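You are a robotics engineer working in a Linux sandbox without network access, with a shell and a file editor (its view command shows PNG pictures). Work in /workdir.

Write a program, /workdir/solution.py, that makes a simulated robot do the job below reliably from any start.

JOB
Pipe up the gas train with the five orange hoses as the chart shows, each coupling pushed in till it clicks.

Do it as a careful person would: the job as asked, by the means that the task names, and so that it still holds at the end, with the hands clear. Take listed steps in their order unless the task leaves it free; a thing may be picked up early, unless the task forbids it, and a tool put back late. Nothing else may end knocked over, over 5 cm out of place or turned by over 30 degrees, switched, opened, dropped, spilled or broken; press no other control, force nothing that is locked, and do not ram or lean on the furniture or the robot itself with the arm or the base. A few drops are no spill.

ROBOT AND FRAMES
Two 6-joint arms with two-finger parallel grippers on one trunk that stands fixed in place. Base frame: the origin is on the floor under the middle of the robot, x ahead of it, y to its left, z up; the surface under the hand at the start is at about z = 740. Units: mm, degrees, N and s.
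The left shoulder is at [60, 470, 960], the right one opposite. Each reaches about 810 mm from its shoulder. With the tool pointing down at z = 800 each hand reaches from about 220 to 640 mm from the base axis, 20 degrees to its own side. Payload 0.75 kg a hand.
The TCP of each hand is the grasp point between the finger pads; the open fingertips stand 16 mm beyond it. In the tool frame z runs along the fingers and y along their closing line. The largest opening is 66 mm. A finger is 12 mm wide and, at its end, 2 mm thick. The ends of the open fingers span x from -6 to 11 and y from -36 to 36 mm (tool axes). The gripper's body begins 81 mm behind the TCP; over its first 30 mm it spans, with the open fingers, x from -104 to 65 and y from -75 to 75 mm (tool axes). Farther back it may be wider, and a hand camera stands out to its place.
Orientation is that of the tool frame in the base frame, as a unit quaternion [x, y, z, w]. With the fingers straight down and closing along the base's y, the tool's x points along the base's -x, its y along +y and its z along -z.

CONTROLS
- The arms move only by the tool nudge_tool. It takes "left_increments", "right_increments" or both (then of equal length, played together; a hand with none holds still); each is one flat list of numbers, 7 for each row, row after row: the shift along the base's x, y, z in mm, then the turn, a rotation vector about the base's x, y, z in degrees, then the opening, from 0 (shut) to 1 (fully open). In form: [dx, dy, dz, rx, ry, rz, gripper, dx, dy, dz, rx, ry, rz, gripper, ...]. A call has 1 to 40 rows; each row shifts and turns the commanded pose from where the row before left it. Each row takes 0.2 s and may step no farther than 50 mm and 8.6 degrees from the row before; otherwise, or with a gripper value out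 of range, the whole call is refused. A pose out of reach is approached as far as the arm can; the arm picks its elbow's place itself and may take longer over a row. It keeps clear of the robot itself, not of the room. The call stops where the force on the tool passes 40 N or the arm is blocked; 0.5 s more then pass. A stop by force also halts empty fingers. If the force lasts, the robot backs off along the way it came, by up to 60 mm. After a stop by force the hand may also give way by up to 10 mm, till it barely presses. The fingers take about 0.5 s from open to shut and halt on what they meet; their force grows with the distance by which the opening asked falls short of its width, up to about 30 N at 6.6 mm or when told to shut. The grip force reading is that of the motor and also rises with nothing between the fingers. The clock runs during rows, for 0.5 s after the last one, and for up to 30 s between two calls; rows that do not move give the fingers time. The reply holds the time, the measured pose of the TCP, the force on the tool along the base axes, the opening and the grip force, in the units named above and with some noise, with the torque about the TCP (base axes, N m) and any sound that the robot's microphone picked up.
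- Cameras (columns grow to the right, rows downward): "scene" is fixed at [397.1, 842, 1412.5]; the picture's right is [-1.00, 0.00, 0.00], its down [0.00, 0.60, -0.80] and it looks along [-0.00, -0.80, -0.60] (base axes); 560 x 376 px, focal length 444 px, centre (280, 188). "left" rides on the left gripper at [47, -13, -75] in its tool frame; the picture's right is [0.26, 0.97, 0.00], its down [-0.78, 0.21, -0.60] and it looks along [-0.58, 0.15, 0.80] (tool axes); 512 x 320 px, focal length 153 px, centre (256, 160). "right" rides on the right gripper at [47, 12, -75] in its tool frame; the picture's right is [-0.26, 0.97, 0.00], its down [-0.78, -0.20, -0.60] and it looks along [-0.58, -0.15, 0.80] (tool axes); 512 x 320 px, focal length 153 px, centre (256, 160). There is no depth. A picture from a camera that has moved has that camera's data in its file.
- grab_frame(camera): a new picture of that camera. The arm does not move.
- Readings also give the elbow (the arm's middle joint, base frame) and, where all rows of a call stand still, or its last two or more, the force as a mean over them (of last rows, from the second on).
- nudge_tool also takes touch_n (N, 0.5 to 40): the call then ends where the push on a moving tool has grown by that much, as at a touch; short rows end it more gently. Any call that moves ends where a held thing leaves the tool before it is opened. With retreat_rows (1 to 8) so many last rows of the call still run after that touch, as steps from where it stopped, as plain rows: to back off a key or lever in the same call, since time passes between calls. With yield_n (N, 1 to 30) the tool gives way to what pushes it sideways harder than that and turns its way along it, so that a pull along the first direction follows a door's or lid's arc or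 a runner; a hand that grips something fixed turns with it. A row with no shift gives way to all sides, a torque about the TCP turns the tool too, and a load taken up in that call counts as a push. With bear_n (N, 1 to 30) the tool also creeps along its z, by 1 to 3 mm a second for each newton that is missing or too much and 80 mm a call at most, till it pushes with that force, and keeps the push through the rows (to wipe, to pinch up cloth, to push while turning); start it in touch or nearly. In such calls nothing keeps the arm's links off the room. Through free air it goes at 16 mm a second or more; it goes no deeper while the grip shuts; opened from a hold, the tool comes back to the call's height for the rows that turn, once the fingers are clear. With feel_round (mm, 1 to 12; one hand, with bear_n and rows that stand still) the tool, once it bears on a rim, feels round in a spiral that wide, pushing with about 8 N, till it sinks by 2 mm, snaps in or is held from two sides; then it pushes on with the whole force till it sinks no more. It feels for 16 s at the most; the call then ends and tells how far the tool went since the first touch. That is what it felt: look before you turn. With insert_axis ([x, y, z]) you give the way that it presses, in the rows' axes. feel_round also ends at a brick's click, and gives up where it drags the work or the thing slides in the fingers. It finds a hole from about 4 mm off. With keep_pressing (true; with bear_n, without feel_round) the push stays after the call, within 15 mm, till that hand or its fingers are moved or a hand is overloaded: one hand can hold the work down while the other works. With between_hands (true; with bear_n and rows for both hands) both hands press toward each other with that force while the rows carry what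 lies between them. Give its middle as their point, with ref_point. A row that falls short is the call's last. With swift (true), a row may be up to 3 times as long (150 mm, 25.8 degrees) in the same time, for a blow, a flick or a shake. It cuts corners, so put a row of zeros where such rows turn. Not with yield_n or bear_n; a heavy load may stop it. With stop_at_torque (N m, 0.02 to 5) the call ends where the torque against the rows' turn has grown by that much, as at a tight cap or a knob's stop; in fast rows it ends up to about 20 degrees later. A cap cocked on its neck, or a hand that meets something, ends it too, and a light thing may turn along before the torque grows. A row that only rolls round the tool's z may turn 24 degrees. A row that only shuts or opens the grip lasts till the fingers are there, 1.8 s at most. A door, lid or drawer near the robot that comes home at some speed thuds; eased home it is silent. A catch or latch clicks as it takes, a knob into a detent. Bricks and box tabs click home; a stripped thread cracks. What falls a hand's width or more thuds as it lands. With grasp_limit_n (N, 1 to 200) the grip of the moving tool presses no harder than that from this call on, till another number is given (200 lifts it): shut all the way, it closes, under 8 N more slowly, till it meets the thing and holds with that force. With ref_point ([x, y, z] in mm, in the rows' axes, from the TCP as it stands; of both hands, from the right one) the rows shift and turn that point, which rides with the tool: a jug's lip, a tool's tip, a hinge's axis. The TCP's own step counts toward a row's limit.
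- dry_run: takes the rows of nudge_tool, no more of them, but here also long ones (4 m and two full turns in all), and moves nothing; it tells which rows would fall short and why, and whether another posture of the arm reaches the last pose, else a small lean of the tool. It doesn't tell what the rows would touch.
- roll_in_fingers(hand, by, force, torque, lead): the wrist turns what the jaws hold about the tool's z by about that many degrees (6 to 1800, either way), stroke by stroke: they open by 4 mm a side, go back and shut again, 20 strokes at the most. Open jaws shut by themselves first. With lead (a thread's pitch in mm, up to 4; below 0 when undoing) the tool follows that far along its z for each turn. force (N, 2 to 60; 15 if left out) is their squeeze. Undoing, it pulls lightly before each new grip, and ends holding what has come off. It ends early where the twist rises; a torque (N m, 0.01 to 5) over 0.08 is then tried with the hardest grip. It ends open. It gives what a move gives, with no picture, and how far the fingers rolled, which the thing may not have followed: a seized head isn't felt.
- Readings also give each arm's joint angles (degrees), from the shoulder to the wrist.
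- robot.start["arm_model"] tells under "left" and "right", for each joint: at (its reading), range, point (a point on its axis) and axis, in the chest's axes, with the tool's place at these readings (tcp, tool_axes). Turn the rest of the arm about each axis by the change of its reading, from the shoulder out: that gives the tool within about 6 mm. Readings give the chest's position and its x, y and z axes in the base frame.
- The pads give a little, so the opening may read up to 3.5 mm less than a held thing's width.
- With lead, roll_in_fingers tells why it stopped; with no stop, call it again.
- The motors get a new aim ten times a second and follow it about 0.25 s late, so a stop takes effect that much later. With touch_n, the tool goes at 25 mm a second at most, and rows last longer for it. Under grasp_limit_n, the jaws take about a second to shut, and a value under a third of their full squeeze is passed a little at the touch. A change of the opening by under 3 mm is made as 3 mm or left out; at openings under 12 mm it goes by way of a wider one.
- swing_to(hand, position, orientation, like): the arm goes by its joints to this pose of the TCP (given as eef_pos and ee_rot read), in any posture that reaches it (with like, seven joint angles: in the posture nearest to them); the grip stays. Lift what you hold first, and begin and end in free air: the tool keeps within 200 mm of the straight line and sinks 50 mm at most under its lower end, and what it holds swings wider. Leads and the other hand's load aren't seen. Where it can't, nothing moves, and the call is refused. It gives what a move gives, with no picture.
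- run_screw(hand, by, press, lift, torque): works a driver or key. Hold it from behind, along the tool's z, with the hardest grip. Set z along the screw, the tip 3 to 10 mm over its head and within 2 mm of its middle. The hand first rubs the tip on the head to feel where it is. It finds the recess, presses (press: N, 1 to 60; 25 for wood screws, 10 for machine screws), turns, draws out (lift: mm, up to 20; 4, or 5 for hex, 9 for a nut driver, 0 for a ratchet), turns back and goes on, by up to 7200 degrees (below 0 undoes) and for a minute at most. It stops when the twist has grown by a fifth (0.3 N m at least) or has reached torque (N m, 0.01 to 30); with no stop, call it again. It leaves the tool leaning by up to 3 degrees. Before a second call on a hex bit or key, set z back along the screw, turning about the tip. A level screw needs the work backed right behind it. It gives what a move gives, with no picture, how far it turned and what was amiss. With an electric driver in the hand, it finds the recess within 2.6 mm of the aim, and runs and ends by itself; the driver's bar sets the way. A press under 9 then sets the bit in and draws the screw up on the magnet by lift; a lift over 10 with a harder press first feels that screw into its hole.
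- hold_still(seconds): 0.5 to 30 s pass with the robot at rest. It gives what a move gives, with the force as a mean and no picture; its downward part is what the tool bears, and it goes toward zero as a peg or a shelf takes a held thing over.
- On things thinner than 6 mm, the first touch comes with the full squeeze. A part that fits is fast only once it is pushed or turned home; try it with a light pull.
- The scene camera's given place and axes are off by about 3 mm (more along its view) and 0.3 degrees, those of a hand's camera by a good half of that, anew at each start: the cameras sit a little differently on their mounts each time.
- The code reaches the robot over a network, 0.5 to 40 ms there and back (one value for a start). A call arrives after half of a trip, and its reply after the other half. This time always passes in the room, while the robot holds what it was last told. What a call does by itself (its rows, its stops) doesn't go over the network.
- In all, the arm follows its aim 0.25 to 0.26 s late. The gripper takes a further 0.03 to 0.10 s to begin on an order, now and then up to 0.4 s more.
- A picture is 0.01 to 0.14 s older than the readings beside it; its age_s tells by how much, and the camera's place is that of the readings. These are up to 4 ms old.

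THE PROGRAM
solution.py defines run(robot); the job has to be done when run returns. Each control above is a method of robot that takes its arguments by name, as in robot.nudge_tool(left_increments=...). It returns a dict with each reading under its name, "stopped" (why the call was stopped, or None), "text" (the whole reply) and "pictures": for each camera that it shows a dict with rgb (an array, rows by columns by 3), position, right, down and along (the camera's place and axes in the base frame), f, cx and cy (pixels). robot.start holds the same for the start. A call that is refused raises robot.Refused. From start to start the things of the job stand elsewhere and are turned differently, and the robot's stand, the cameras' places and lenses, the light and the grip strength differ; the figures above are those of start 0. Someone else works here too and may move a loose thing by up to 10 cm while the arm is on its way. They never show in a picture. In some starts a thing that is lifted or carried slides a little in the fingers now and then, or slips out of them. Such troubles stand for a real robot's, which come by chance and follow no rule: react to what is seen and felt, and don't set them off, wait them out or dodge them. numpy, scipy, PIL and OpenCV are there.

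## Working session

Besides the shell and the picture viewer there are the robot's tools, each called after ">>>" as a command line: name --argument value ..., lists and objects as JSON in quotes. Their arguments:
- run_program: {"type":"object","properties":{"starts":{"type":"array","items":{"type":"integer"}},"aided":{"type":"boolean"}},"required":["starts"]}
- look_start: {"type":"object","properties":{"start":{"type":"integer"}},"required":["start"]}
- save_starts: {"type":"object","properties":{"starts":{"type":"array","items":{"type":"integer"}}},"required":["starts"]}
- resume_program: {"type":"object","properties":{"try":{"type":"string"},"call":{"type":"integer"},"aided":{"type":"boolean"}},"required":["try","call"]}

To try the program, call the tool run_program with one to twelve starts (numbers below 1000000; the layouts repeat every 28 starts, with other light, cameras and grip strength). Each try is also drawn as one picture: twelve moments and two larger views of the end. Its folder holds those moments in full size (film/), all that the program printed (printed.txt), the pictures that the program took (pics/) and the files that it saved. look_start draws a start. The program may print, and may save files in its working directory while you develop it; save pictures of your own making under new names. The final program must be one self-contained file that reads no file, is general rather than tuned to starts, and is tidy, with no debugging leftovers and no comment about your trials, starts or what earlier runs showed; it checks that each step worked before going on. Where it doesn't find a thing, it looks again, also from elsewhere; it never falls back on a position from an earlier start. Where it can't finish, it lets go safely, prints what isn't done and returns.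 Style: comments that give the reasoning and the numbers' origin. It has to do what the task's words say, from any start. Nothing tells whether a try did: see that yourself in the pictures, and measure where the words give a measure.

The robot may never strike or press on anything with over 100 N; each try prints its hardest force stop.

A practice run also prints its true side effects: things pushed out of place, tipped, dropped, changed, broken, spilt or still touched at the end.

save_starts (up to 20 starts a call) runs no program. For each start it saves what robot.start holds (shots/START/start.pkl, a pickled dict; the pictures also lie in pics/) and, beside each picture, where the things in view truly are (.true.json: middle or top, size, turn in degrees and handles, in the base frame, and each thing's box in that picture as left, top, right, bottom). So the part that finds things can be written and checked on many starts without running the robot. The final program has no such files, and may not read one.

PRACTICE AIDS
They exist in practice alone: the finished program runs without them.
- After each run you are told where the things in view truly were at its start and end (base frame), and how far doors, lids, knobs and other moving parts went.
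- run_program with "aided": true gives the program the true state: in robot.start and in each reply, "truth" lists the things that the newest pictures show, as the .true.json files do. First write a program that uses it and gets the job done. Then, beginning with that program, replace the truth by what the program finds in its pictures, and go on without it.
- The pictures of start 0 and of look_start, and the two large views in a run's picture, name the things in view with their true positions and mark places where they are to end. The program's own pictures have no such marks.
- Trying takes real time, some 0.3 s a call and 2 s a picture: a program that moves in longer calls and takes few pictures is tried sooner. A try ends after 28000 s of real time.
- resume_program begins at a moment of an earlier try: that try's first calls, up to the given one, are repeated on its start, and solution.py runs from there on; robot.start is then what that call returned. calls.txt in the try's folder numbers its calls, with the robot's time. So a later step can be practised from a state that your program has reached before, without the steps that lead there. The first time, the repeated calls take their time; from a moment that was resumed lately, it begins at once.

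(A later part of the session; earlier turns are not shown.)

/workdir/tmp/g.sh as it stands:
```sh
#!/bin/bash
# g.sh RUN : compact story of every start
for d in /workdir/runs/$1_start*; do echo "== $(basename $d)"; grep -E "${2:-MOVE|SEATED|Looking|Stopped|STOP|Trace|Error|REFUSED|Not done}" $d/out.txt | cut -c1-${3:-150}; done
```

>>> resume_program --try "037_start64975" --call 469 --aided true

```text
start 64975: the program ran to its end; ended at 963 s after 209 calls; force stops 0; side effects: none; picture: runs/051_start64975/film.png
truly, at the start (base frame, mm): gas hose middle [316.0, 297.0, 744.0]; hose coupling middle [351.0, 475.0, 747.0], turned -12.0 degrees; hose coupling middle [277.0, 119.0, 747.0], turned 168.0 degrees; gas hose middle [327.0, -68.0, 744.0]; hose coupling middle [319.0, 113.0, 747.0], turned 2.0 degrees; hose coupling middle [332.0, -250.0, 747.0], turned -178.0 degrees; gas hose middle [388.0, 243.0, 744.0]; hose coupling middle [400.0, 424.0, 747.0], turned -4.0 degrees; hose coupling middle [373.0, 62.0, 747.0], turned 176.0 degrees; gas hose middle [460.0, 63.0, 747.0]; hose coupling middle [463.0, 245.0, 748.0], turned 0.0 degrees; hose coupling middle [449.0, -118.0, 747.0], turned 176.0 degrees; gas hose middle [473.0, 183.0, 744.0]; hose coupling middle [501.0, 362.0, 747.0], turned -9.0 degrees; hose coupling middle [443.0, 3.0, 747.0], turned 171.0 degrees
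truly, at the end (base frame, mm): gas hose middle [557.0, 172.0, 969.0]; hose coupling middle [555.0, 255.0, 878.0], turned 52.0 degrees; hose coupling middle [555.0, 96.0, 877.0], turned 9.0 degrees; gas hose middle [548.0, -175.0, 970.0]; hose coupling middle [555.0, -249.0, 877.0], turned 114.0 degrees; hose coupling middle [556.0, -113.0, 877.0], turned 165.0 degrees; gas hose middle [551.0, -115.0, 964.0]; hose coupling middle [555.0, -20.0, 877.0], turned 47.0 degrees; hose coupling middle [555.0, -206.0, 877.0], turned 29.0 degrees; gas hose middle [555.0, 240.0, 960.0]; hose coupling middle [555.0, 347.0, 877.0], turned 21.0 degrees; hose coupling middle [555.0, 139.0, 877.0], turned 62.0 degrees; gas hose middle [478.0, 169.0, 745.0]; hose coupling middle [500.0, 348.0, 747.0], turned -6.0 degrees; hose coupling middle [419.0, 5.0, 748.0], turned 134.0 degrees; yellow tray middle [400.0, -505.0, 757.0], turned -90.0 degrees
not done ['WASHER OUT', 'DRYER IN']
real 280 s, 209 calls
```

```bash
cd /workdir && for r in 048 049 050 051; do tmp/g.sh $r "plugged|found|astride|MOVE|SEATED|Looking|Stopped|STOP|Trace|Error|REFUSED|stray|take down|traced|play|Letting" 190; done
```

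```text
== 048_start69964
[20] plugged []
[29] found [(0.96, [([365.0, -335.0, 747.0], 0.87, 2.1), ([394.0, 27.0, 750.0], 0.77, 2.5)]), (0.92, [([289.0, -119.0, 747.0], 0.82, 2.8), ([412.0, 223.0, 747.0], 0.64, 10.2)]), (0.95, [([42
[37]    stray? [506.5 -75.8 757.2] 0.49 q 0.92 top 881 [544.8 229.7 861.7]
[44] take down 5.36569607409969 [506.5 -75.8 757.2] [551.9 172.  881.3] [505.  -76.1 757.7]
[44] MOVE None  right cost 5.3 [505.  -76.1 757.7] [-0.4 -0.6 -0.7] None [ 48.6  54.3  63.7 -28.1  49.4  21.8]
[70] found [(0.95, [([360.0, -329.0, 759.0], 0.9, 11.6), ([392.0, 26.0, 750.0], 0.83, 7.4)]), (0.95, [([362.0, -336.0, 747.0], 0.9, 11.5)]), (0.93, [([268.0, -297.0, 747.0], 0.87, 1.2), ([46
[78]    stray? [ 409.9 -259.   754. ] 0.85 q 0.70 top 930 [ 313.  -152.5  849.3]
[78]    stray? [ 270.9 -294.2  753. ] 0.66 q 0.65 top 926 [ 293.1 -143.7  841.4]
[78] MOVE DRYER IN  right cost 5.0 [ 268.  -297.4  746.9] [-0.5 -0.9 -0. ] 138 [ 43.9  24.4 125.   -6.9  46.5 -12.5]
[112] SEATED DRYER IN True -0.1 0
[123] traced q 0.73 4 [401.5  85.1 762.9] [-0.3  0.  -1. ] dist 192 az 144
[127]    stray? [282.9 -38.7 793.7] 0.34 q 0.68 top 826 [307.6 268.6 746.7]
[127] MOVE WASHER OUT  left cost 0.6 [406.4  83.4 761.5] [-0. -0. -1.] None [ -66.3   47.2   95.9   81.5   54.1 -136.8]
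[156] SEATED WASHER OUT True 0.3 0
== 049_start69964
[20] Traceback (most recent call last):
== 050_start57996
[22] plugged []
[33] found [(0.56, [([488.0, 55.0, 750.0], 0.71, 2.8)]), (0.64, [([616.0, 91.0, 828.0], 0.49, 14.9)]), (0.58, [([615.0, -43.0, 835.0], 0.43, 16.2)]), (0.84, [([625.0, 207.0, 828.0], 0.31, 18
[33] astride [488.1  55.4 750.4] [572.5  25.2 750.4] 0 [('DRYER OUT', 'FLASK IN'), ('FLASK OUT', 'BUBBLER IN')]
[33] MOVE None  left cost 9.3 [488.1  55.4 750.4] [-0.9  0.3 -0.1] None [-50.3  46.5  85.   45.9  24.1 110.9]
[63] found [(0.95, [([342.0, 397.0, 747.0], 0.88, 0.0), ([511.0, 74.0, 749.0], 0.8, 0.0)]), (0.47, [([618.0, 93.0, 835.0], 0.6, 16.7)]), (0.83, [([615.0, 197.0, 835.0], 0.32, 14.3)])]
[71]    stray? [ 565.3 -264.5  876.3] 0.56 q 0.72 top 985 [ 772.8 -225.5  850.1]
[71]    stray? [ 566.1 -357.3  876.3] 0.47 q 0.78 top 971 [ 721.  -248.3  828.6]
[71]    stray? [ 565.8 -401.6  876.1] 0.45 q 0.69 top 1004 [ 622.5 -365.7  821.5]
[71] MOVE WASHER IN  left cost 4.2 [342.  396.5 747.3] [-0.5  0.9 -0. ] -138 [-22.5  25.8 122.1  13.9  47.1  25.2]
[89] STOP left stopped in row 2 (left hand): the force on the tool passed its limit at 53 N (the readings are from after the stop); the commanded pose is now the measured one ['stops so far:
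[90] Looking again: the stem could not be lined up
[100] MOVE WASHER IN  left cost 0.7 [577.4 105.5 871.4] [-0.2 -0.1 -1. ] None [-45.6  44.5  67.8  51.8  46.9 -83.6]
[112] STOP left stopped in row 3 (left hand): the force on the tool passed its limit at 40 N (the readings are from after the stop); the commanded pose is now the measured one ['stops so far
[113] Looking again: the hose is caught
[127] found [(0.97, [([342.0, 395.0, 747.0], 0.91, 2.0), ([479.0, 60.0, 748.0], 0.79, 0.0)]), (0.41, [([618.0, 91.0, 829.0], 0.57, 17.8)]), (0.36, [([617.0, 8.0, 830.0], 0.53, 18.8)]), (0.6,
[135]    stray? [ 566.  -401.1  876.2] 0.55 q 0.70 top 1006 [ 619.1 -367.9  824.2]
[135]    stray? [ 565.4 -356.6  876.3] 0.44 q 0.78 top 972 [ 716.  -229.7  816.8]
[135] MOVE NITROGEN OUT  left cost 6.0 [479.5  60.5 748.3] [ 0.3 -1.  -0.1] 138 [ -39.1   48.2   76.9  -23.2   37.1 -128.2]
[162] STOP left None ['stops so far: 2, the hardest at 53 N'] [ -0.3  12.6 -22.3]
[163] Looking again: the stem could not be lined up
[180] found [(0.96, [([422.0, 419.0, 747.0], 0.89, 0.0), ([483.0, 64.0, 750.0], 0.8, 2.0)]), (0.42, [([615.0, 93.0, 832.0], 0.61, 17.4)]), (0.18, [([633.0, -35.0, 880.0], 0.35, 22.7)])]
[188]    stray? [ 565.4 -400.6  876.3] 0.48 q 0.69 top 1006 [ 606.6 -419.7  861. ]
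[188]    stray? [ 565.1 -356.6  876.1] 0.47 q 0.78 top 973 [ 708.4 -240.8  819.6]
[188] MOVE WASHER OUT  left cost 5.0 [421.5 419.3 747.4] [-0.2  1.  -0. ] -138 [-20.2  39.7  98.2  22.   67.5  49.3]
[208] STOP left None ['stops so far: 2, the hardest at 53 N'] [  5.1   8.9 -24.3]
[209] Looking again: the stem could not be lined up
[210] STOP left None ['stops so far: 2, the hardest at 53 N'] [ 4.6 -3.6 36.9]
[227] found [(0.93, [([371.0, 74.0, 747.0], 0.85, 0.0), ([423.0, 427.0, 748.0], 0.69, 2.1)]), (0.45, [([620.0, 101.0, 831.0], 0.34, 18.7)])]
[235]    stray? [419.1 419.7 754. ] 0.62 q 0.75 top 873 [337.3 188.  878.1]
[235]    stray? [ 566.1 -401.8  876.3] 0.57 q 0.67 top 1006 [ 625.9 -363.7  818.8]
[235]    stray? [ 565.3 -356.9  875.9] 0.44 q 0.77 top 969 [ 710.8 -241.8  813. ]
[235] MOVE NITROGEN OUT  left cost 6.4 [371.5  73.6 747.3] [-0.4 -0.9  0. ] 138 [ -48.3   43.5   83.3   -9.6   50.5 -106.2]
[251] STOP left stopped in row 4 (left hand): the force on the tool passed its limit at 40 N (the readings are from after the stop); the commanded pose is now the measured one ['stops so far
[252] Looking again: the stem could not be lined up
[262] MOVE NITROGEN OUT  left cost 1.7 [575.1 193.4 872.3] [-0.2  0.1 -1. ] None [ -44.5   48.3   64.8 -120.6  -70.6   90.4]
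[274] STOP left stopped in row 3 (left hand): the force on the tool passed its limit at 43 N (the readings are from after the stop); the commanded pose is now the measured one ['stops so far
[275] Looking again: the hose is caught
[282] MOVE NITROGEN OUT  left cost 1.4 [577.4 191.8 869.8] [-0.2  0.2 -1. ] None [ -46.6   47.2   76.8   79.2   66.  -104.2]
[290] STOP left stopped in row 3 (left hand): the force on the tool passed its limit at 53 N (the readings are from after the stop); the commanded pose is now the measured one ['stops so far
[291] Looking again: the hose is caught
[298] MOVE NITROGEN OUT  left cost 1.9 [577.7 191.3 870. ] [-0.2  0.1 -1. ] None [ -42.6   40.3   79.8 -115.2  -52.5   90.4]
[307] STOP left stopped in row 3 (left hand): the force on the tool passed its limit at 42 N (the readings are from after the stop); the commanded pose is now the measured one ['stops so far
[308] Looking again: the hose is caught
[325] found [(0.93, [([378.0, 66.0, 749.0], 0.74, 2.0), ([322.0, 412.0, 748.0], 0.58, 5.5)]), (0.58, [([615.0, -41.0, 823.0], 0.39, 16.3)])]
[333]    stray? [ 565.9 -401.   876.3] 0.54 q 0.71 top 1006 [ 624.6 -369.5  822.3]
[333]    stray? [ 565.5 -356.9  876.3] 0.45 q 0.78 top 971 [ 708.4 -239.8  821.1]
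[333] MOVE NITROGEN OUT  left cost 8.5 [377.7  65.6 748.8] [-0.4 -0.9 -0. ] 138 [-39.1  47.8  80.4 -37.5  57.4 -88.7]
[351] STOP left None ['stops so far: 6, the hardest at 53 N'] [  0.2  11.4 -22.9]
[352] Looking again: the stem could not be lined up
[372] found [(0.95, [([385.0, 70.0, 747.0], 0.86, 4.0), ([317.0, 414.0, 747.0], 0.43, 6.4)]), (0.43, [([618.0, 94.0, 832.0], 0.46, 18.2)])]
[380]    stray? [ 566.  -401.3  876.6] 0.58 q 0.69 top 1005 [ 621.9 -364.9  822.3]
[380]    stray? [ 565.1 -263.9  876.4] 0.56 q 0.67 top 975 [ 657.4 -426.2  835.9]
[380]    stray? [ 565.4 -356.4  876.5] 0.45 q 0.77 top 972 [ 721.1 -248.2  827.9]
[380] MOVE NITROGEN OUT  left cost 10.3 [385.4  69.8 747.5] [-0.3 -0.9 -0.1] 138 [-42.5  39.   97.8 -41.9  30.2 -77.1]
[404] STOP left None ['stops so far: 6, the hardest at 53 N'] [  0.6  11.7 -22.6]
[405] Looking again: the stem could not be lined up
[432] STOP left stopped in row 4 (left hand): the force on the tool passed its limit at 40 N (the readings are from after the stop); the commanded pose is now the measured one ['stops so far
[456] STOP left stopped in row 3 (left hand): the force on the tool passed its limit at 43 N (the readings are from after the stop); the commanded pose is now the measured one ['stops so far
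[462] SEATED NITROGEN OUT False -0.6 1
[469] traced q 0.58 4 [724.3 116.3 833.5] [ 0.  -0.3 -1. ] dist 176 az -27
[479] traced q 0.64 8 [618.7  62.4 833.8] [ 0.1  0.3 -0.9] dist 143 az -69
[479] Looking again: the hose's loose end is not seen within reach
== 051_start64975
[20] plugged ['BUBBLER IN', 'DRYER OUT', 'FLASK OUT', 'TRAP OUT', 'WASHER IN']
[28] traced q 0.89 4 [ 419.  -171.8  761.5] [-0.3 -0.4 -0.9] dist 211 az -133
[35]    stray? [502.3 357.4 754.6] 0.48 q 0.94 top 756 [416.6  11.  748.1]
[35] MOVE FLASK IN  right cost 0.4 [ 417.8 -171.   762.1] [-0.3 -0.4 -0.9] None [ 54.8  35.3 111.9 -80.   37.  103.5]
[68]    play 1.2
[91] SEATED FLASK IN True -0.1 0
[100] found [(0.98, [([503.0, 355.0, 752.0], 0.85, 6.6), ([415.0, 11.0, 749.0], 0.72, 2.0)]), (0.96, [([479.0, 54.0, 749.0], 0.82, 2.0), ([484.0, 417.0, 747.0], 0.64, 2.3)])]
[100] MOVE NITROGEN OUT  left cost 7.6 [484.4 417.3 747.5] [-0.  1. -0.] -138 [-24.3  36.4 108.2  53.1  46.1  16.9]
[148] SEATED NITROGEN OUT True -0.2 0
[157] traced q 0.94 4 [454.3 163.9 761.1] [-0.3 -0.3 -0.9] dist 214 az -120
[161] MOVE TRAP IN  left cost 0.5 [453.7 164.  761.6] [-0.3 -0.4 -0.9] None [ -49.1   38.5   98.8   53.4   38.7 -123. ]
[191]    play 1.3
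[207] SEATED TRAP IN True -0.2 0
```

```bash
cd /workdir && ls && wc -l src/*.py && cat final.sh mk.sh && cat src/h_job.py
```

```text
bak_023
bak_023b
bak_024
bak_025
bak_027
bak_028
bak_029
bak_030
bak_032
bak_036
bak_037
dev
final.sh
mk.sh
pics
runs
shots
solution.py
src
start0
tmp
   148 src/a_kin.py
   392 src/b_see.py
   427 src/c_find.py
   179 src/d_arm.py
   345 src/e_plan.py
   127 src/f_job.py
   325 src/g_plug.py
   228 src/h_job.py
  2171 total
#!/bin/bash
# the finished program: the sources without their development lines
cat src/*.py | grep -v '#D$' > ${1:-solution.py}; python -m py_compile ${1:-solution.py} && rm -rf __pycache__ tmp/__pycache__
#!/bin/bash
# usage: mk.sh [experiment]   -> dev build
cat src/*.py $1 dev/tap.py > solution.py; python -m py_compile solution.py && rm -rf __pycache__


# ---------------------------------------------------------------- the job

class Job(Fitter):
    """Decides what comes next. A hose is finished before another is begun, so that there is never
    a doubt which loose coupling belongs to it."""

    def __init__(self, robot):
        super().__init__(robot)
        self.failed_at = []  # where couplings lay when a move with them went wrong

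    def bad_luck(self, coupling):
        """A cost for each move that has gone wrong with a coupling just there."""
        return 2 * sum(norm(coupling.centre - at) < 20 for at in self.failed_at)

    def on_bench(self, points):
        """Where a loose coupling can be: not on the stand, the chart or a socket."""
        x, y, z = np.moveaxis(self.room.local(points), -1, 0)
        seated = (abs(x) < 55) & (z > SOCKET_TOP - 45)
        return (points[..., 0] > PLATFORM_EDGE) & (x < CHART_GAP) & (abs(y) < 620) & (z < 900) & ~seated

    def survey(self, again):
        """Views of the table from above, two by each hand; after a setback, from other places."""
        views, shift = [], self.room.random.uniform(-50, 50, 3) * [.6, 1, .6] * again
        for side in sorted(self.arms, key=lambda side: side != self.arm.side):
            s = OUTWARD[side]
            stations = [([330, s * 170, 1050] + shift, 0, 0), ([370, s * 200, 1040] + shift, 0, 18)]
            views += self.looks_from(stations, [side])
        return views

    def along_rack(self, distance, height, pitch, places):
        """Views of the rack's front from these places along it, starting at the working arm's end."""
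        origin, axes = self.calibration.rack()
        return self.looks_from([(origin + axes @ [-distance, y, height], -np.sign(origin[1] + y) * 10, pitch)
                                for y in np.array(places) * OUTWARD[self.arm.side]])

    def first_end(self, pairs):
        """Find the loose hoses and choose the move that begins the next one."""
        views = self.survey(self.setbacks > 0)
        hoses, edge = find_hoses(views, self.on_bench), self.calibration.rack()[0][0] - TABLE_DEPTH
        for hose in hoses:
            for c in hose.ends:
                c.trouble = awkwardness(c, hose, hoses, views, edge) + self.bad_luck(c)
        print("found", [(round(h.quality, 2), [(c.centre.round().tolist(), round(c.score, 2), round(float(c.trouble), 1)) for c in h.ends]) for h in hoses]) #D
        planner = Planner(self.room, self.setbacks)
        move = self.clear_rack(planner, hoses, pairs) if self.setbacks < 6 else Move()
        flat = [stretch(hose.curve, SPAN / 2 + TIP)[0] for hose in hoses if hose.quality > .75]
        count = sum(all(norm(middle - other) > 25 for other in flat[:k]) for k, middle in enumerate(flat))
        if move.grasp is None and count < len(pairs):
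            move = self.take_down(self.along_rack(240, 1030, 40, (230, 0, -230)) + [self.scene()])
        if move.grasp is None:
            move = planner.begin(hoses, pairs)
        if move.grasp is None:
            raise Trouble("no loose coupling is seen within reach")
        return move

    def astride(self, hose, coupling):
        """Where the hose runs across the rack from this coupling in front of it, or None. A hose that
        the rack hides too much to be followed is taken to run on straight for most of its length."""
        curve = hose.curve if coupling is hose.ends[0] else hose.curve[::-1]
        if hose.quality < .75:
            curve = coupling.centre - np.outer(np.linspace(0, .6 * SPAN, 40), level(coupling.axis))
        x, y, _ = self.room.local(curve).T
        k = np.argmax(x > 0)
        in_front = coupling.centre[2] < TABLE + 50 and x[0] < -PLATE_HALF[0] - TIP
        return curve[k] if in_front and x[k] > 0 and abs(y[k]) < PLATE_HALF[1] else None

    def clear_rack(self, planner, hoses, pairs):
        """If a hose lies across the rack, it has to come off before finished ones fence it in; and
        before that, whatever lies on its near end has to go to ports well away from it."""
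        for hose, c in ((hose, c) for hose in hoses for c in hose.ends):
            place = self.astride(hose, c)
            if place is not None:
                lengths = np.arange(0, SPAN, 4)
                on_top = [other for other in hoses if other is not hose and other.quality > .65
                          and norm((stretch(other.curve, lengths)[0] - c.centre)[:, :2], axis=1).min() < 45]
                away = [(a, b) for a, b in pairs if abs((self.room.port(a) + self.room.port(b)) / 2 - place)[1] > 160]
                print("astride", c.centre, place, len(on_top), away) #D
                return planner.begin(on_top, away) if on_top and away else planner.pull_off(c, place)
        return Move()

    def take_down(self, views, own=()):
        """The move that pulls a stray hose down to the table, if the views show one: it was dropped, or
        came up with another. Left there, it would be wound in. own holds the end that is no stray's."""
        def about_rack(points):
            x, y, z = np.moveaxis(self.room.local(points), -1, 0)
            return (-TABLE_DEPTH < x) & (x < CHART_GAP + 40) & (abs(y) < 500) & (z < ARCH_TOP - 50)

        known = [self.room.port(port) + UP * NUT_HALF for port in self.room.plugged] + [c.centre for c in own]
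        planner = Planner(self.room, self.setbacks)
        options = [(planner.pull_off(c, perch).cost + 2 * (c.centre[2] > TABLE + 50) + self.bad_luck(c), c, perch)
                   for hose in find_strays(views, about_rack, known) if self.setbacks < 8
                   for c in hose.ends for perch in [hose.curve[hose.curve[:, 2].argmax()]]]
        for cost, guess, perch in sorted(options, key=lambda option: option[0])[:3]:
            c = confirmed(guess, self.close_up(guess.centre)) if cost < np.inf else None
            print("take down", cost, guess.centre, perch, c and c.centre) #D
            if c is not None:
                return planner.pull_off(c, perch)
        return Move()

    def free_end(self, anchor, port):
        """Follow the hose that hangs from anchor to its loose end, and choose how to take that."""
        room, top = self.room, self.room.port(anchor)
        middle = room.hose[len(room.hose) // 2] if len(room.hose) else top
        x, y, t = top[0], middle[1], np.sign(middle[1] - top[1] + .1)
        shift = room.random.uniform(-40, 40, 3) * (self.setbacks > 0)
        before = [([x - 230, y - t * 150, 960], t * 40, 40), ([x - 240, y, 1040], 0, 38),
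                  ([x - 230, y + t * 100, 1000], -t * 25, 40)]
        above = [([x - 170, y + t * 220, 1060], -t * 50, 25), ([x - 130, y, 1130], 0, 10),
                 ([x - 170, y - t * 260, 1060], t * 50, 25)]
        views = []
        for stations in (before, above):
            views += self.looks_from([(place + shift, *angles) for place, *angles in stations]) + [self.scene()]
            room.hose, guess, quality = trace(views, Coupling(top + UP * NUT_HALF, -UP), hanging=True)
            print("traced q %.2f" % quality, len(views), guess.centre, guess.axis, "dist %.0f az %.0f" % (norm((guess.centre - top)[:2]), azimuth_of(guess.centre - top) / DEG)) #D
            note("traced", curve=room.hose, count=len(views), top=top) #D
            near = self.close_up(guess.centre)
            end = confirmed(guess, near)
            self.truth("end", end or guess) #D
            # A free end stands on its tip. One that lies flat is held down by other hoses, or is one of theirs.
            if end is not None and (end.axis[2] < -.5 or self.setbacks >= 3):
                break
            views, end = views + near, None
        planner = Planner(room, self.setbacks)
        move = Move() if end is None else self.take_down(views[:4], [end])
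        if move.grasp is None and end is not None:
            move = planner.last_move(end, anchor, port)
        if move.grasp is None and quality > .65:
            move = planner.draw_out(anchor, port)
        if move.grasp is None:
            self.doubted = port  # an end that is nowhere else may be stuck there
            raise Trouble("the hose's loose end is not seen within reach")
        return move

    def left_in(self, port):
        """Look for a coupling that has stayed in this port. If it is upright it only needs a push;
        if it is askew, this returns the move that takes it and sets it in afresh."""
        top = self.room.port(port)
        views = self.close_up(top + UP * 18)
        c = surest(find_couplings(views, lambda points: norm(points - top - UP * 25, axis=-1) < 22))
        self.doubted = None
        print("left in", port, c and (c.centre - top, c.axis, c.score)) #D
        if c is None or norm((c.tip - top)[:2]) > 12:
            return None
        move = Planner(self.room, self.setbacks).move(c, port)
        if c.axis[2] > -np.cos(10 * DEG) and move.grasp is not None:
            self.doubted = port  # it may well stay there, if this grasp fails
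            return move
        self.room.plugged.add(port)
        return None

    def step(self, pairs):
        """Plug in one more coupling, or bring one to where that can be done."""
        room = self.room
        begun = [sorted(pair, key=lambda port: port not in room.plugged) for pair in pairs if room.plugged & set(pair)]
        anchor, port = begun[0] if begun else (None, None)
        if self.doubted:
            move = self.left_in(self.doubted)
            if move is None:
                return
        elif begun:
            move = self.free_end(anchor, port)
        else:
            room.hose = room.hose[:0]
            move = self.first_end(pairs)
        print("MOVE", move.port, "bare" * move.bare, move.grasp.side, "cost %.1f" % move.cost, move.coupling.centre, move.coupling.axis, move.trail and round(move.trail / DEG), move.grasp.q / DEG) #D
        self.failed_at.append(move.coupling.centre)
        if move.port is None:
            self.relay(move)
            self.setbacks += 1  # so that a hose is not passed to and fro for ever
            if anchor:
                top = room.port(anchor)
                room.hose = hanging(top, azimuth_of(forward(move.rest.side, move.rest.q)[0] - top))[0]
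        else:
            self.plug(move, anchor)
            self.setbacks = 0
            if move.trail is not None:
                room.hose = hanging(room.port(move.port), move.trail)[0]
        self.failed_at.pop()

    def inspect(self):
        """Look along the rack; a coupling that does not show flush is no longer taken to be home."""
        views = self.along_rack(150, 915, 60, (260, 130, 0, -130, -260))
        for port in PORTS:
            top = self.room.port(port)
            near = sorted((view for view in views if view.pinned and view.sees(top + UP * 30)),
                          key=lambda view: norm(view.eye - top))
            gap = standing(near[:2], top) if near else None
            print("INSPECT", port, gap) #D
            if gap is None or gap > FLUSH:
                self.home.discard(port)

    def pipe_up(self):
        """Go on till all couplings are seen to be home, or till twelve attempts in a row bring none home."""
        self.calibrate()
        inspected = False
        while self.setbacks < 12:
            pairs = [pair for pair in PAIRS if not self.room.plugged >= set(pair)]
            try:
                if self.room.plugged - self.home:
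                    self.seat(min(self.room.plugged - self.home))
                elif pairs:
                    self.step(pairs)
                    inspected = False
                elif inspected:
                    return
                else:
                    self.inspect()
                    inspected = True
            except (Trouble, self.robot.Refused) as trouble:
                print("Looking again:", trouble)
                self.setbacks += 1
                self.put_down()
        self.inspect()  # so that what is reported as not done is complete


def run(robot):
    """Do the job, and take the hands clear whether it is done or not."""
    job = Job(robot)
    for task in (job.pipe_up, job.park):
        try:
            task()
        except (Trouble, robot.Refused) as trouble:
            print("Stopped:", trouble)
    for port in PORTS:
        if port not in job.home:
            print("Not done:", port)
```

```bash
cd /workdir && cat src/g_plug.py
```

```text
# ---------------------------------------------------------------- one coupling

FLUSH = 1.8  # a nut that is home reads within 1.1 mm of its socket's ring


class Fitter(Body):
    """Takes a coupling, carries it to a socket and pushes it home."""

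    def __init__(self, robot):
        super().__init__(robot)
        self.held = None  # the coupling in tool axes, as last seen in free air
        self.rest_at = None  # joint angles at which it can be set down
        self.latched, self.home = set(), set()  # the ports that have clicked, and those also seen to be flush
        self.doubted = None  # a port in which a mishap may have left a coupling
        self.setbacks = 0  # since the last coupling went home

    def pick(self, coupling, grasp):
        """Take the coupling, looking again on the way: it may have been moved."""
        arm, held = self.use(grasp.side), grasp.held
        tcp, tool = forward(arm.side, grasp.q)
        self.travel(line(arm.side, grasp.q, tcp - tool[:, 2] * BACK_OFF)[-1], grip=AJAR, rest=2)
        for back, radius in ((12, 24), (0, 8), (0, 6), (0, 6)):
            view = self.look()
            self.calibration.place(view)
            seen = refind(coupling, view, radius)
            if seen is None and back:
                raise Trouble("the coupling is not where it was")
            coupling = (seen or coupling).laid()  # close up, the fingers' shadow may hide it
            self.truth("pick", coupling) #D
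            tool = holding(held, coupling.centre, coupling.axis, tool[:, 1])[1]
            if norm(arm.at(held.centre) - coupling.centre) < 2:
                break
            if not arm.move(coupling.centre - tool[:, 2] * back, tool, held.centre, None if back else 1.5, pace=20.):
                raise Trouble("the hand was stopped while reaching")
            if not back and norm(arm.force) > RESISTED:  # pushing on would not help
                break
        if coupling.centre[2] < TABLE + NUT_FLAT + .1 and norm(arm.force) < RESISTED:
            arm.move(arm.pose()[0] - UP * 3, pace=20., learn=0)  # the table may be that much lower than thought
        held = coupling.within(*arm.pose())
        arm.fingers(0.)
        # The pads bring the nut into their middle plane.
        self.held = Coupling(held.centre * [1, 0, 1], unit(held.axis * [1, 0, 1]), held.frame[:, 1])
        self.rest_at = arm.q
        print("   closed", arm.width, held.centre, "slant %.1f" % (np.arctan2(held.axis[0], held.axis[2]) / DEG)) #D
        self.check_grip()
        if arm.width < 12 and self.setbacks < 3:  # a full grip reads 12.4 mm at least
            raise Trouble("the fingers have only the nut's edge")
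        self.room.hose = self.room.hose[:0]

    def pinch(self, grasp):
        """Take a hanging hose itself, well into the fingers."""
        arm = self.use(grasp.side)
        tcp, tool = forward(arm.side, grasp.q)
        self.travel(line(arm.side, grasp.q, tcp - tool[:, 2] * BACK_OFF)[-1], grip=AJAR)
        if not (arm.move(tcp + tool[:, 2] * 6, tool, within=3, pace=20.) and arm.fingers(0.)
                and 2 < arm.width < NUT_WIDTHS[0]):
            raise Trouble("the hose is not between the fingers")
        self.held, self.room.hose = grasp.held, self.room.hose[:0]

    def check_grip(self):
        """The opening tells whether the nut is still there."""
        if not NUT_WIDTHS[0] < self.arm.width < NUT_WIDTHS[1]:
            raise Trouble("the nut is not between the fingers")

    def see_held(self, view, free=True):
        """The coupling in tool axes as the view shows it; it may have slid or swung between the pads.
        Near the socket its edges run into the ring's, so there only a plain change is believed."""
        self.check_grip()
        pose, held = self.calibration.tool_pose(view), self.held
        tries = []
        for slide, swing in ((0, 0), (5, 0), (-5, 0), (0, 14), (0, -14), (10, 0), (-10, 0)):
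            guess = Coupling(held.centre + held.axis * slide, about(1, swing * DEG) @ held.axis, held.frame[:, 1])
            tries.append(guess.moved(*pose).fit([view], 2.5, 4, 6))
            tries[-1].score -= .03 * bool(slide or swing)
        seen = surest(tries).fit_any_roll([view], 2, 4, 3)
        sight = about(2, azimuth_of(seen.centre - view.eye))
        unchanged = held.moved(*pose).fit([view], (.2, .6, .5), (1.5, .5, .5), 3, sight)
        if free or seen.score > unchanged.score + .08:
            self.held = seen.within(*pose)
        else:
            seen = unchanged
        self.truth("held", seen) #D
        found = seen.within(*pose); print("   held", seen is unchanged, "%.2f" % seen.score, [round(c.score, 2) for c in tries], found.centre, "slant %.1f side %.1f" % (np.arctan2(found.axis[0], found.axis[2]) / DEG, found.axis[1] / DEG)) #D
        note("held", centre=seen.centre, frame=seen.frame) #D
        if seen.score < .3:
            raise Trouble("the coupling does not show in the hand")
        return seen.within(*pose)

    def carry(self, port, trail=None, anchor=None):
        """Bring the held coupling upright over the port. trail is the azimuth in which the hose
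        should hang, anchor the port that holds its other end."""
        arm, room, tcp = self.arm, self.room, self.arm.pose()[0]
        back = -self.calibration.rack()[1][:, 0]
        if not arm.move(tcp + UP * (40 if anchor else 70) + back * np.clip(room.local(tcp)[0] + 130, 0, 40), pace=25.):
            raise Trouble("the hose is caught")
        held = self.see_held(self.look())
        q = best_seat(seats(room, arm.side, held, port), arm.q, trail)[1]
        if q is None:
            raise Trouble("the port cannot be reached with this grip")
        top, tool = room.port(port), forward(arm.side, q)[1]
        before = line(arm.side, q, top + UP * 32 + back * 65, point=held.tip)[-1]
        print("   seat az %.0f" % (azimuth_of(tool[:, 2]) / DEG), q / DEG, "from", arm.q / DEG) #D

        def strain(paths):
            """A cost for going high, or farther from the anchor than the hose allows with ease."""
            tcp = forward(arm.side, paths)[0]
            tight = np.maximum(norm(tcp - room.port(anchor) - UP * 35, axis=-1) - 270, 0) if anchor else 0
            return 3 * (tight + np.maximum(tcp[..., 2] - 1000, 0)).sum(-1)

        if trail is not None:
            # Held high and leaning, the coupling lets its hose fall over to that side.
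            lean = turn(np.cross(UP, heading(trail)) * 26 * DEG)
            leaning = line(arm.side, before, top + UP * 70 + back * 100, lean @ tool, held.tip)[-1]
            self.travel(leaning, held, strain, pace=25., rest=3)
            self.check_grip()
        self.travel(before, held, strain, pace=25., rest=2)
        held = self.see_held(self.look())
        if not arm.move(top + UP * 12, self.upright(held), held.tip, pace=15.):
            raise Trouble("the hand was stopped near the port")

    def upright(self, held):
        """The tool axes, near the present ones, at which the held coupling points straight down."""
        tool = self.arm.pose()[1]
        return turn(np.cross(tool @ held.axis, -UP)) @ tool

    def line_up(self, port):
        """Steer the stem to 3 mm over the socket, seeing both in one picture. Returns the coupling in
        tool axes, and where the arm's readings put its tip when that is in the socket's mouth."""
        arm = self.arm
        for _ in range(6):
            view = self.look()
            tcp, tool = self.calibration.tool_pose(view)
            held = self.see_held(view, free=(tcp + tool @ self.held.tip)[2] > self.room.port(port)[2] + 7)
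            miss = tcp + tool @ held.tip - self.room.port(port)
            mouth, tilt = arm.at(held.tip) - miss, norm((tool @ held.axis)[:2])
            az = azimuth_of(tool[:, 2]); print("   sight", view.pinned, np.round(view.fit, 2), "miss", miss @ about(2, az), "tilt", (tool @ held.axis @ about(2, az))[:2] / DEG, "fk-seen", arm.pose()[0] - tcp) #D
            if view.pinned and norm(miss[:2]) < 2 and 1 < miss[2] < 6 and tilt < 3 * DEG:
                return held, mouth
            if not arm.poise(mouth + UP * 3, self.upright(held), held.tip):
                break
        raise Trouble("the stem could not be lined up")

    def enter(self, port):
        """Set the stem down on the likeliest spots till it sinks in; returns the coupling in tool axes,
        the socket's mouth and the tool's axes. The camera looks nearly level, so its aim is good to
        0.6 mm across the line of sight but only to 1.5 mm along it. That is mostly an unseen tilt,
        which the hand makes up for at each spot."""
        arm, spots = self.arm, np.mgrid[-7:7.1:.25, -3:3.1:.25, 0:1].reshape(3, -1).T
        chance = np.exp(-.5 * ((spots / [1.7, .7, 1])**2).sum(1))
        catches = np.exp(-(norm(spots[:, None] - spots, axis=2) / 1.3)**4)  # the rounded tip finds its way
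        for _ in range(5):
            held, mouth = self.line_up(port)
            frame = about(2, azimuth_of(mouth - arm.at(self.calibration.mount(arm.side)[0])))
            upright, arm.heard = self.upright(held), ""
            for _ in range(4):
                offset = spots[(catches @ chance).argmax()]
                spot, tool = mouth + frame @ offset, turn(-frame[:, 1] * .7 * offset[0] / TIP) @ upright
                if not arm.poise(spot + UP * 2.5, tool, held.tip):
                    break
                poised, goal = (arm.at(held.tip) - mouth) @ frame, spot - UP
                # Only a push straight down will do: with any load from the side, friction locks the stem.
                for force, depth in ((3, 1.2), (5, 1.8), (8, 4.5)):
                    arm.lower(goal, tool, held.tip, force)
                    self.check_grip()
                    goal = arm.at(held.tip)
                    print("   spot", force, offset[:2], "poised", poised, "landed", (goal - mouth) @ frame, arm.force @ frame) #D
                    if mouth[2] - goal[2] > 4.5:
                        return held, mouth, tool
                    if mouth[2] - goal[2] < depth:
                        break
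                chance *= 1 - .8 * catches[norm((spots - (poised + offset) / 2)[:, :2], axis=1).argmin()]
                arm.move(goal * [1, 1, 0] + UP * (mouth[2] + 3), tool, held.tip, pace=6., learn=0)
                if force == 8:  # that may have swung the coupling between the pads
                    break
            arm.move(mouth + UP * 12, upright, held.tip, pace=10.)
        raise Trouble("the socket's bore was not found")

    def push(self, point, tool, forces, lowest, sway=False):
        """Push a point of the tool down, harder step by step, till the latch clicks. A coupling that
        leans by 5 degrees may jam; with sway, the hand then levers it to and fro under the load."""
        arm, start, ahead = self.arm, self.arm.at(point), level(tool[:, 2])

        def gives(force, aside=0):
            arm.lower(np.r_[(start + ahead * aside)[:2], arm.at(point)[2]], tool, point, force)
            frame = about(2, azimuth_of(ahead)); print("   push %.0f %.0f" % (force, aside), (arm.at(point) - start) @ frame, arm.force @ frame, arm.heard) #D
            return arm.clicked or arm.stopped or arm.at(point)[2] < lowest

        for force in forces:
            if gives(force):
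                break
            if sway and (norm(arm.force) > 33 or force == forces[-1]):  # at 40 N a call is stopped
                any(gives(force - 2, way * aside) for way in (1, -1) for aside in range(2, 15, 2)
                    if way * (arm.at(point) - start) @ ahead < 3 and norm(arm.force) < 38)
                break
        arm.lower(arm.at(point), arm.pose()[1], point, pace=15., rest=1)

    def play(self):
        """How far the hand goes when it is aimed 8 mm to either side, which is a push of some 3 N."""
        arm, places = self.arm, []
        (tcp, tool), aim = arm.pose(), arm.aim
        for aside in (8, -8):
            arm.move(tcp + tool[:, 1] * aside, tool, pace=8., learn=0)
            places.append(arm.pose()[0] @ tool[:, 1])
        arm.send([aim], pace=8.)
        print("   play %.1f" % (places[0] - places[1])) #D
        return places[0] - places[1]

    def push_from_behind(self, port, gap, view):
        """Shut on the sleeve and push on the nut's rear face, which takes no friction. False if the
        fingers did not get there."""
        arm, tool = self.arm, self.arm.pose()[1]
        rear = self.room.port(port) + UP * 2 * NUT_HALF + arm.pose()[0] - self.calibration.tool_pose(view)[0]
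        goal = rear + UP * (gap + 3) + level(tool[:, 2]) * 3.5
        pushed = (arm.move(goal + UP * 2, tool, CORNER, pace=15.) and arm.poise(goal, tool, CORNER)
                  and arm.fingers(0.) and 4 < arm.width < NUT_WIDTHS[0])
        print("   behind", gap, arm.width) #D
        if pushed:
            tip = CORNER + (rear - UP * (NUT_HALF + TIP - gap) - goal) @ tool
            self.push(tip, tool, np.arange(9, 32, 2.), arm.at(tip)[2] - gap - 7, sway=gap > .7)
        self.let_go()
        return pushed

    def let_go(self):
        """Open and draw back from a socket, level so as to leave the coupling alone."""
        arm = self.arm
        arm.fingers(LOOSE)
        self.held = None
        tcp, tool = arm.pose()
        arm.move(tcp - level(tool[:, 2]) * 35 + UP * 6, pace=15.)

    def step_back(self):
        """Leave the rack's front, so that the arm is free to travel."""
        tcp, tool = self.arm.pose()
        self.arm.move(tcp - level(tool[:, 2]) * 30 - self.calibration.rack()[1][:, 0] * 30 + UP * 15, pace=25.)

    def face(self, port):
        """Bring an empty hand before a port, from a side chosen partly by chance."""
        options = [(cost + self.room.random.uniform(0, 1.5), side, q) for side in self.arms
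                   for cost, q, _ in zip(*seats(self.room, side, in_hand(62 * DEG, False), port))]
        if not options:
            raise Trouble("the port cannot be reached")
        _, side, q = min(options, key=lambda option: option[0])
        arm, (tcp, tool) = self.use(side), forward(side, q)
        self.travel(line(side, q, tcp - level(tool[:, 2]) * 65 - self.calibration.rack()[1][:, 0] * 30)[-1], grip=LOOSE)
        arm.go(line(side, q, tcp - level(tool[:, 2]) * 40 - UP * 10)[-1:], pace=20.)
        arm.heard = ""

    def seat(self, port, facing=False):
        """See to it that the coupling in this port is home: it has clicked and is flush, or it has
        stayed flush under two firm pushes. Short of its latch it stands 1 to 7 mm proud."""
        top, missed, pushes = self.room.port(port), 0, 0
        for _ in range(6):
            if not facing:
                self.face(port)
            view = self.look()
            gap = standing([view], top)
            if gap is not None and (gap > FLUSH or not (self.arm.clicked or port in self.latched)):
                self.arm.heard = ""
                self.latched.discard(port)
                pushes += self.push_from_behind(port, gap, view)
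                gap = standing([self.look()], top)
            self.truth("seat", Coupling(top + UP * NUT_HALF, -UP)) #D
            self.step_back()
            if self.arm.clicked:
                self.latched.add(port)
            if self.arm.clicked if gap is None else gap <= FLUSH and (port in self.latched or pushes > 1):
                print("SEATED", port, self.arm.clicked, gap and round(gap, 1), _) #D
                self.home.add(port)
                self.doubted = None
                return
            facing, missed = False, missed + (gap is None)
            if missed == 2:
                self.room.plugged.discard(port)
                self.latched.discard(port)
                self.doubted = port
                raise Trouble("the coupling does not stand in its socket")
        raise Trouble("the coupling does not latch")

    def plug(self, move, anchor=None):
        """One coupling's whole way, from where it lies till it is home."""
        self.pick(move.coupling, move.grasp)
        self.carry(move.port, move.trail, anchor)
        self.doubted = move.port
        held, mouth, tool = self.enter(move.port)
        # The pads' friction carries a good half of their squeeze; home is 13 mm in.
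        self.push(held.tip, tool, np.linspace(.24, .48, 4) * self.arm.squeeze, mouth[2] - 16)
        facing = self.arm.width > NUT_WIDTHS[0]  # else the fingers have slid off, and the hand is elsewhere
        if facing and not self.arm.clicked and self.play() > 9:
            raise Trouble("the stem has gone down beside the socket")
        self.room.plugged.add(move.port)
        self.let_go()
        self.seat(move.port, facing)

    def relay(self, move):
        """Set a coupling down where the other hand, or another grip, can take it on."""
        if move.bare:
            self.pinch(move.grasp)
        else:
            self.pick(move.coupling, move.grasp)
        if move.height:
            tcp = forward(self.arm.side, move.rest.q)[0]
            self.arm.move(self.arm.pose()[0] + UP * move.height / 2, pace=25.)
            self.travel(line(self.arm.side, move.rest.q, tcp + UP * move.height)[-1], self.held, pace=25.)
        self.rest_at = move.rest.q
        self.put_down()

    def put_down(self):
        """Set down what is still held, open and draw back."""
        arm = self.arm
        if self.held is not None and arm.width > 2 and norm(arm.pose()[0] - forward(arm.side, self.rest_at)[0]) > 15:
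            tcp, tool = forward(arm.side, self.rest_at)
            arm.move(arm.pose()[0] + UP * 25, pace=15.)
            try:
                self.travel(line(arm.side, self.rest_at, tcp + UP * 45)[-1], self.held, pace=25.)
                arm.move(tcp + UP * 4, tool, pace=15., touch_n=14)
            except Trouble as trouble:
                print("Letting go here:", trouble)
        self.held = None
        if arm.grip < 1:
            arm.fingers(AJAR)
            tcp, tool = arm.pose()
            arm.move(tcp - tool[:, 2] * BACK_OFF + UP * 10, pace=20.)
            arm.settle()
```

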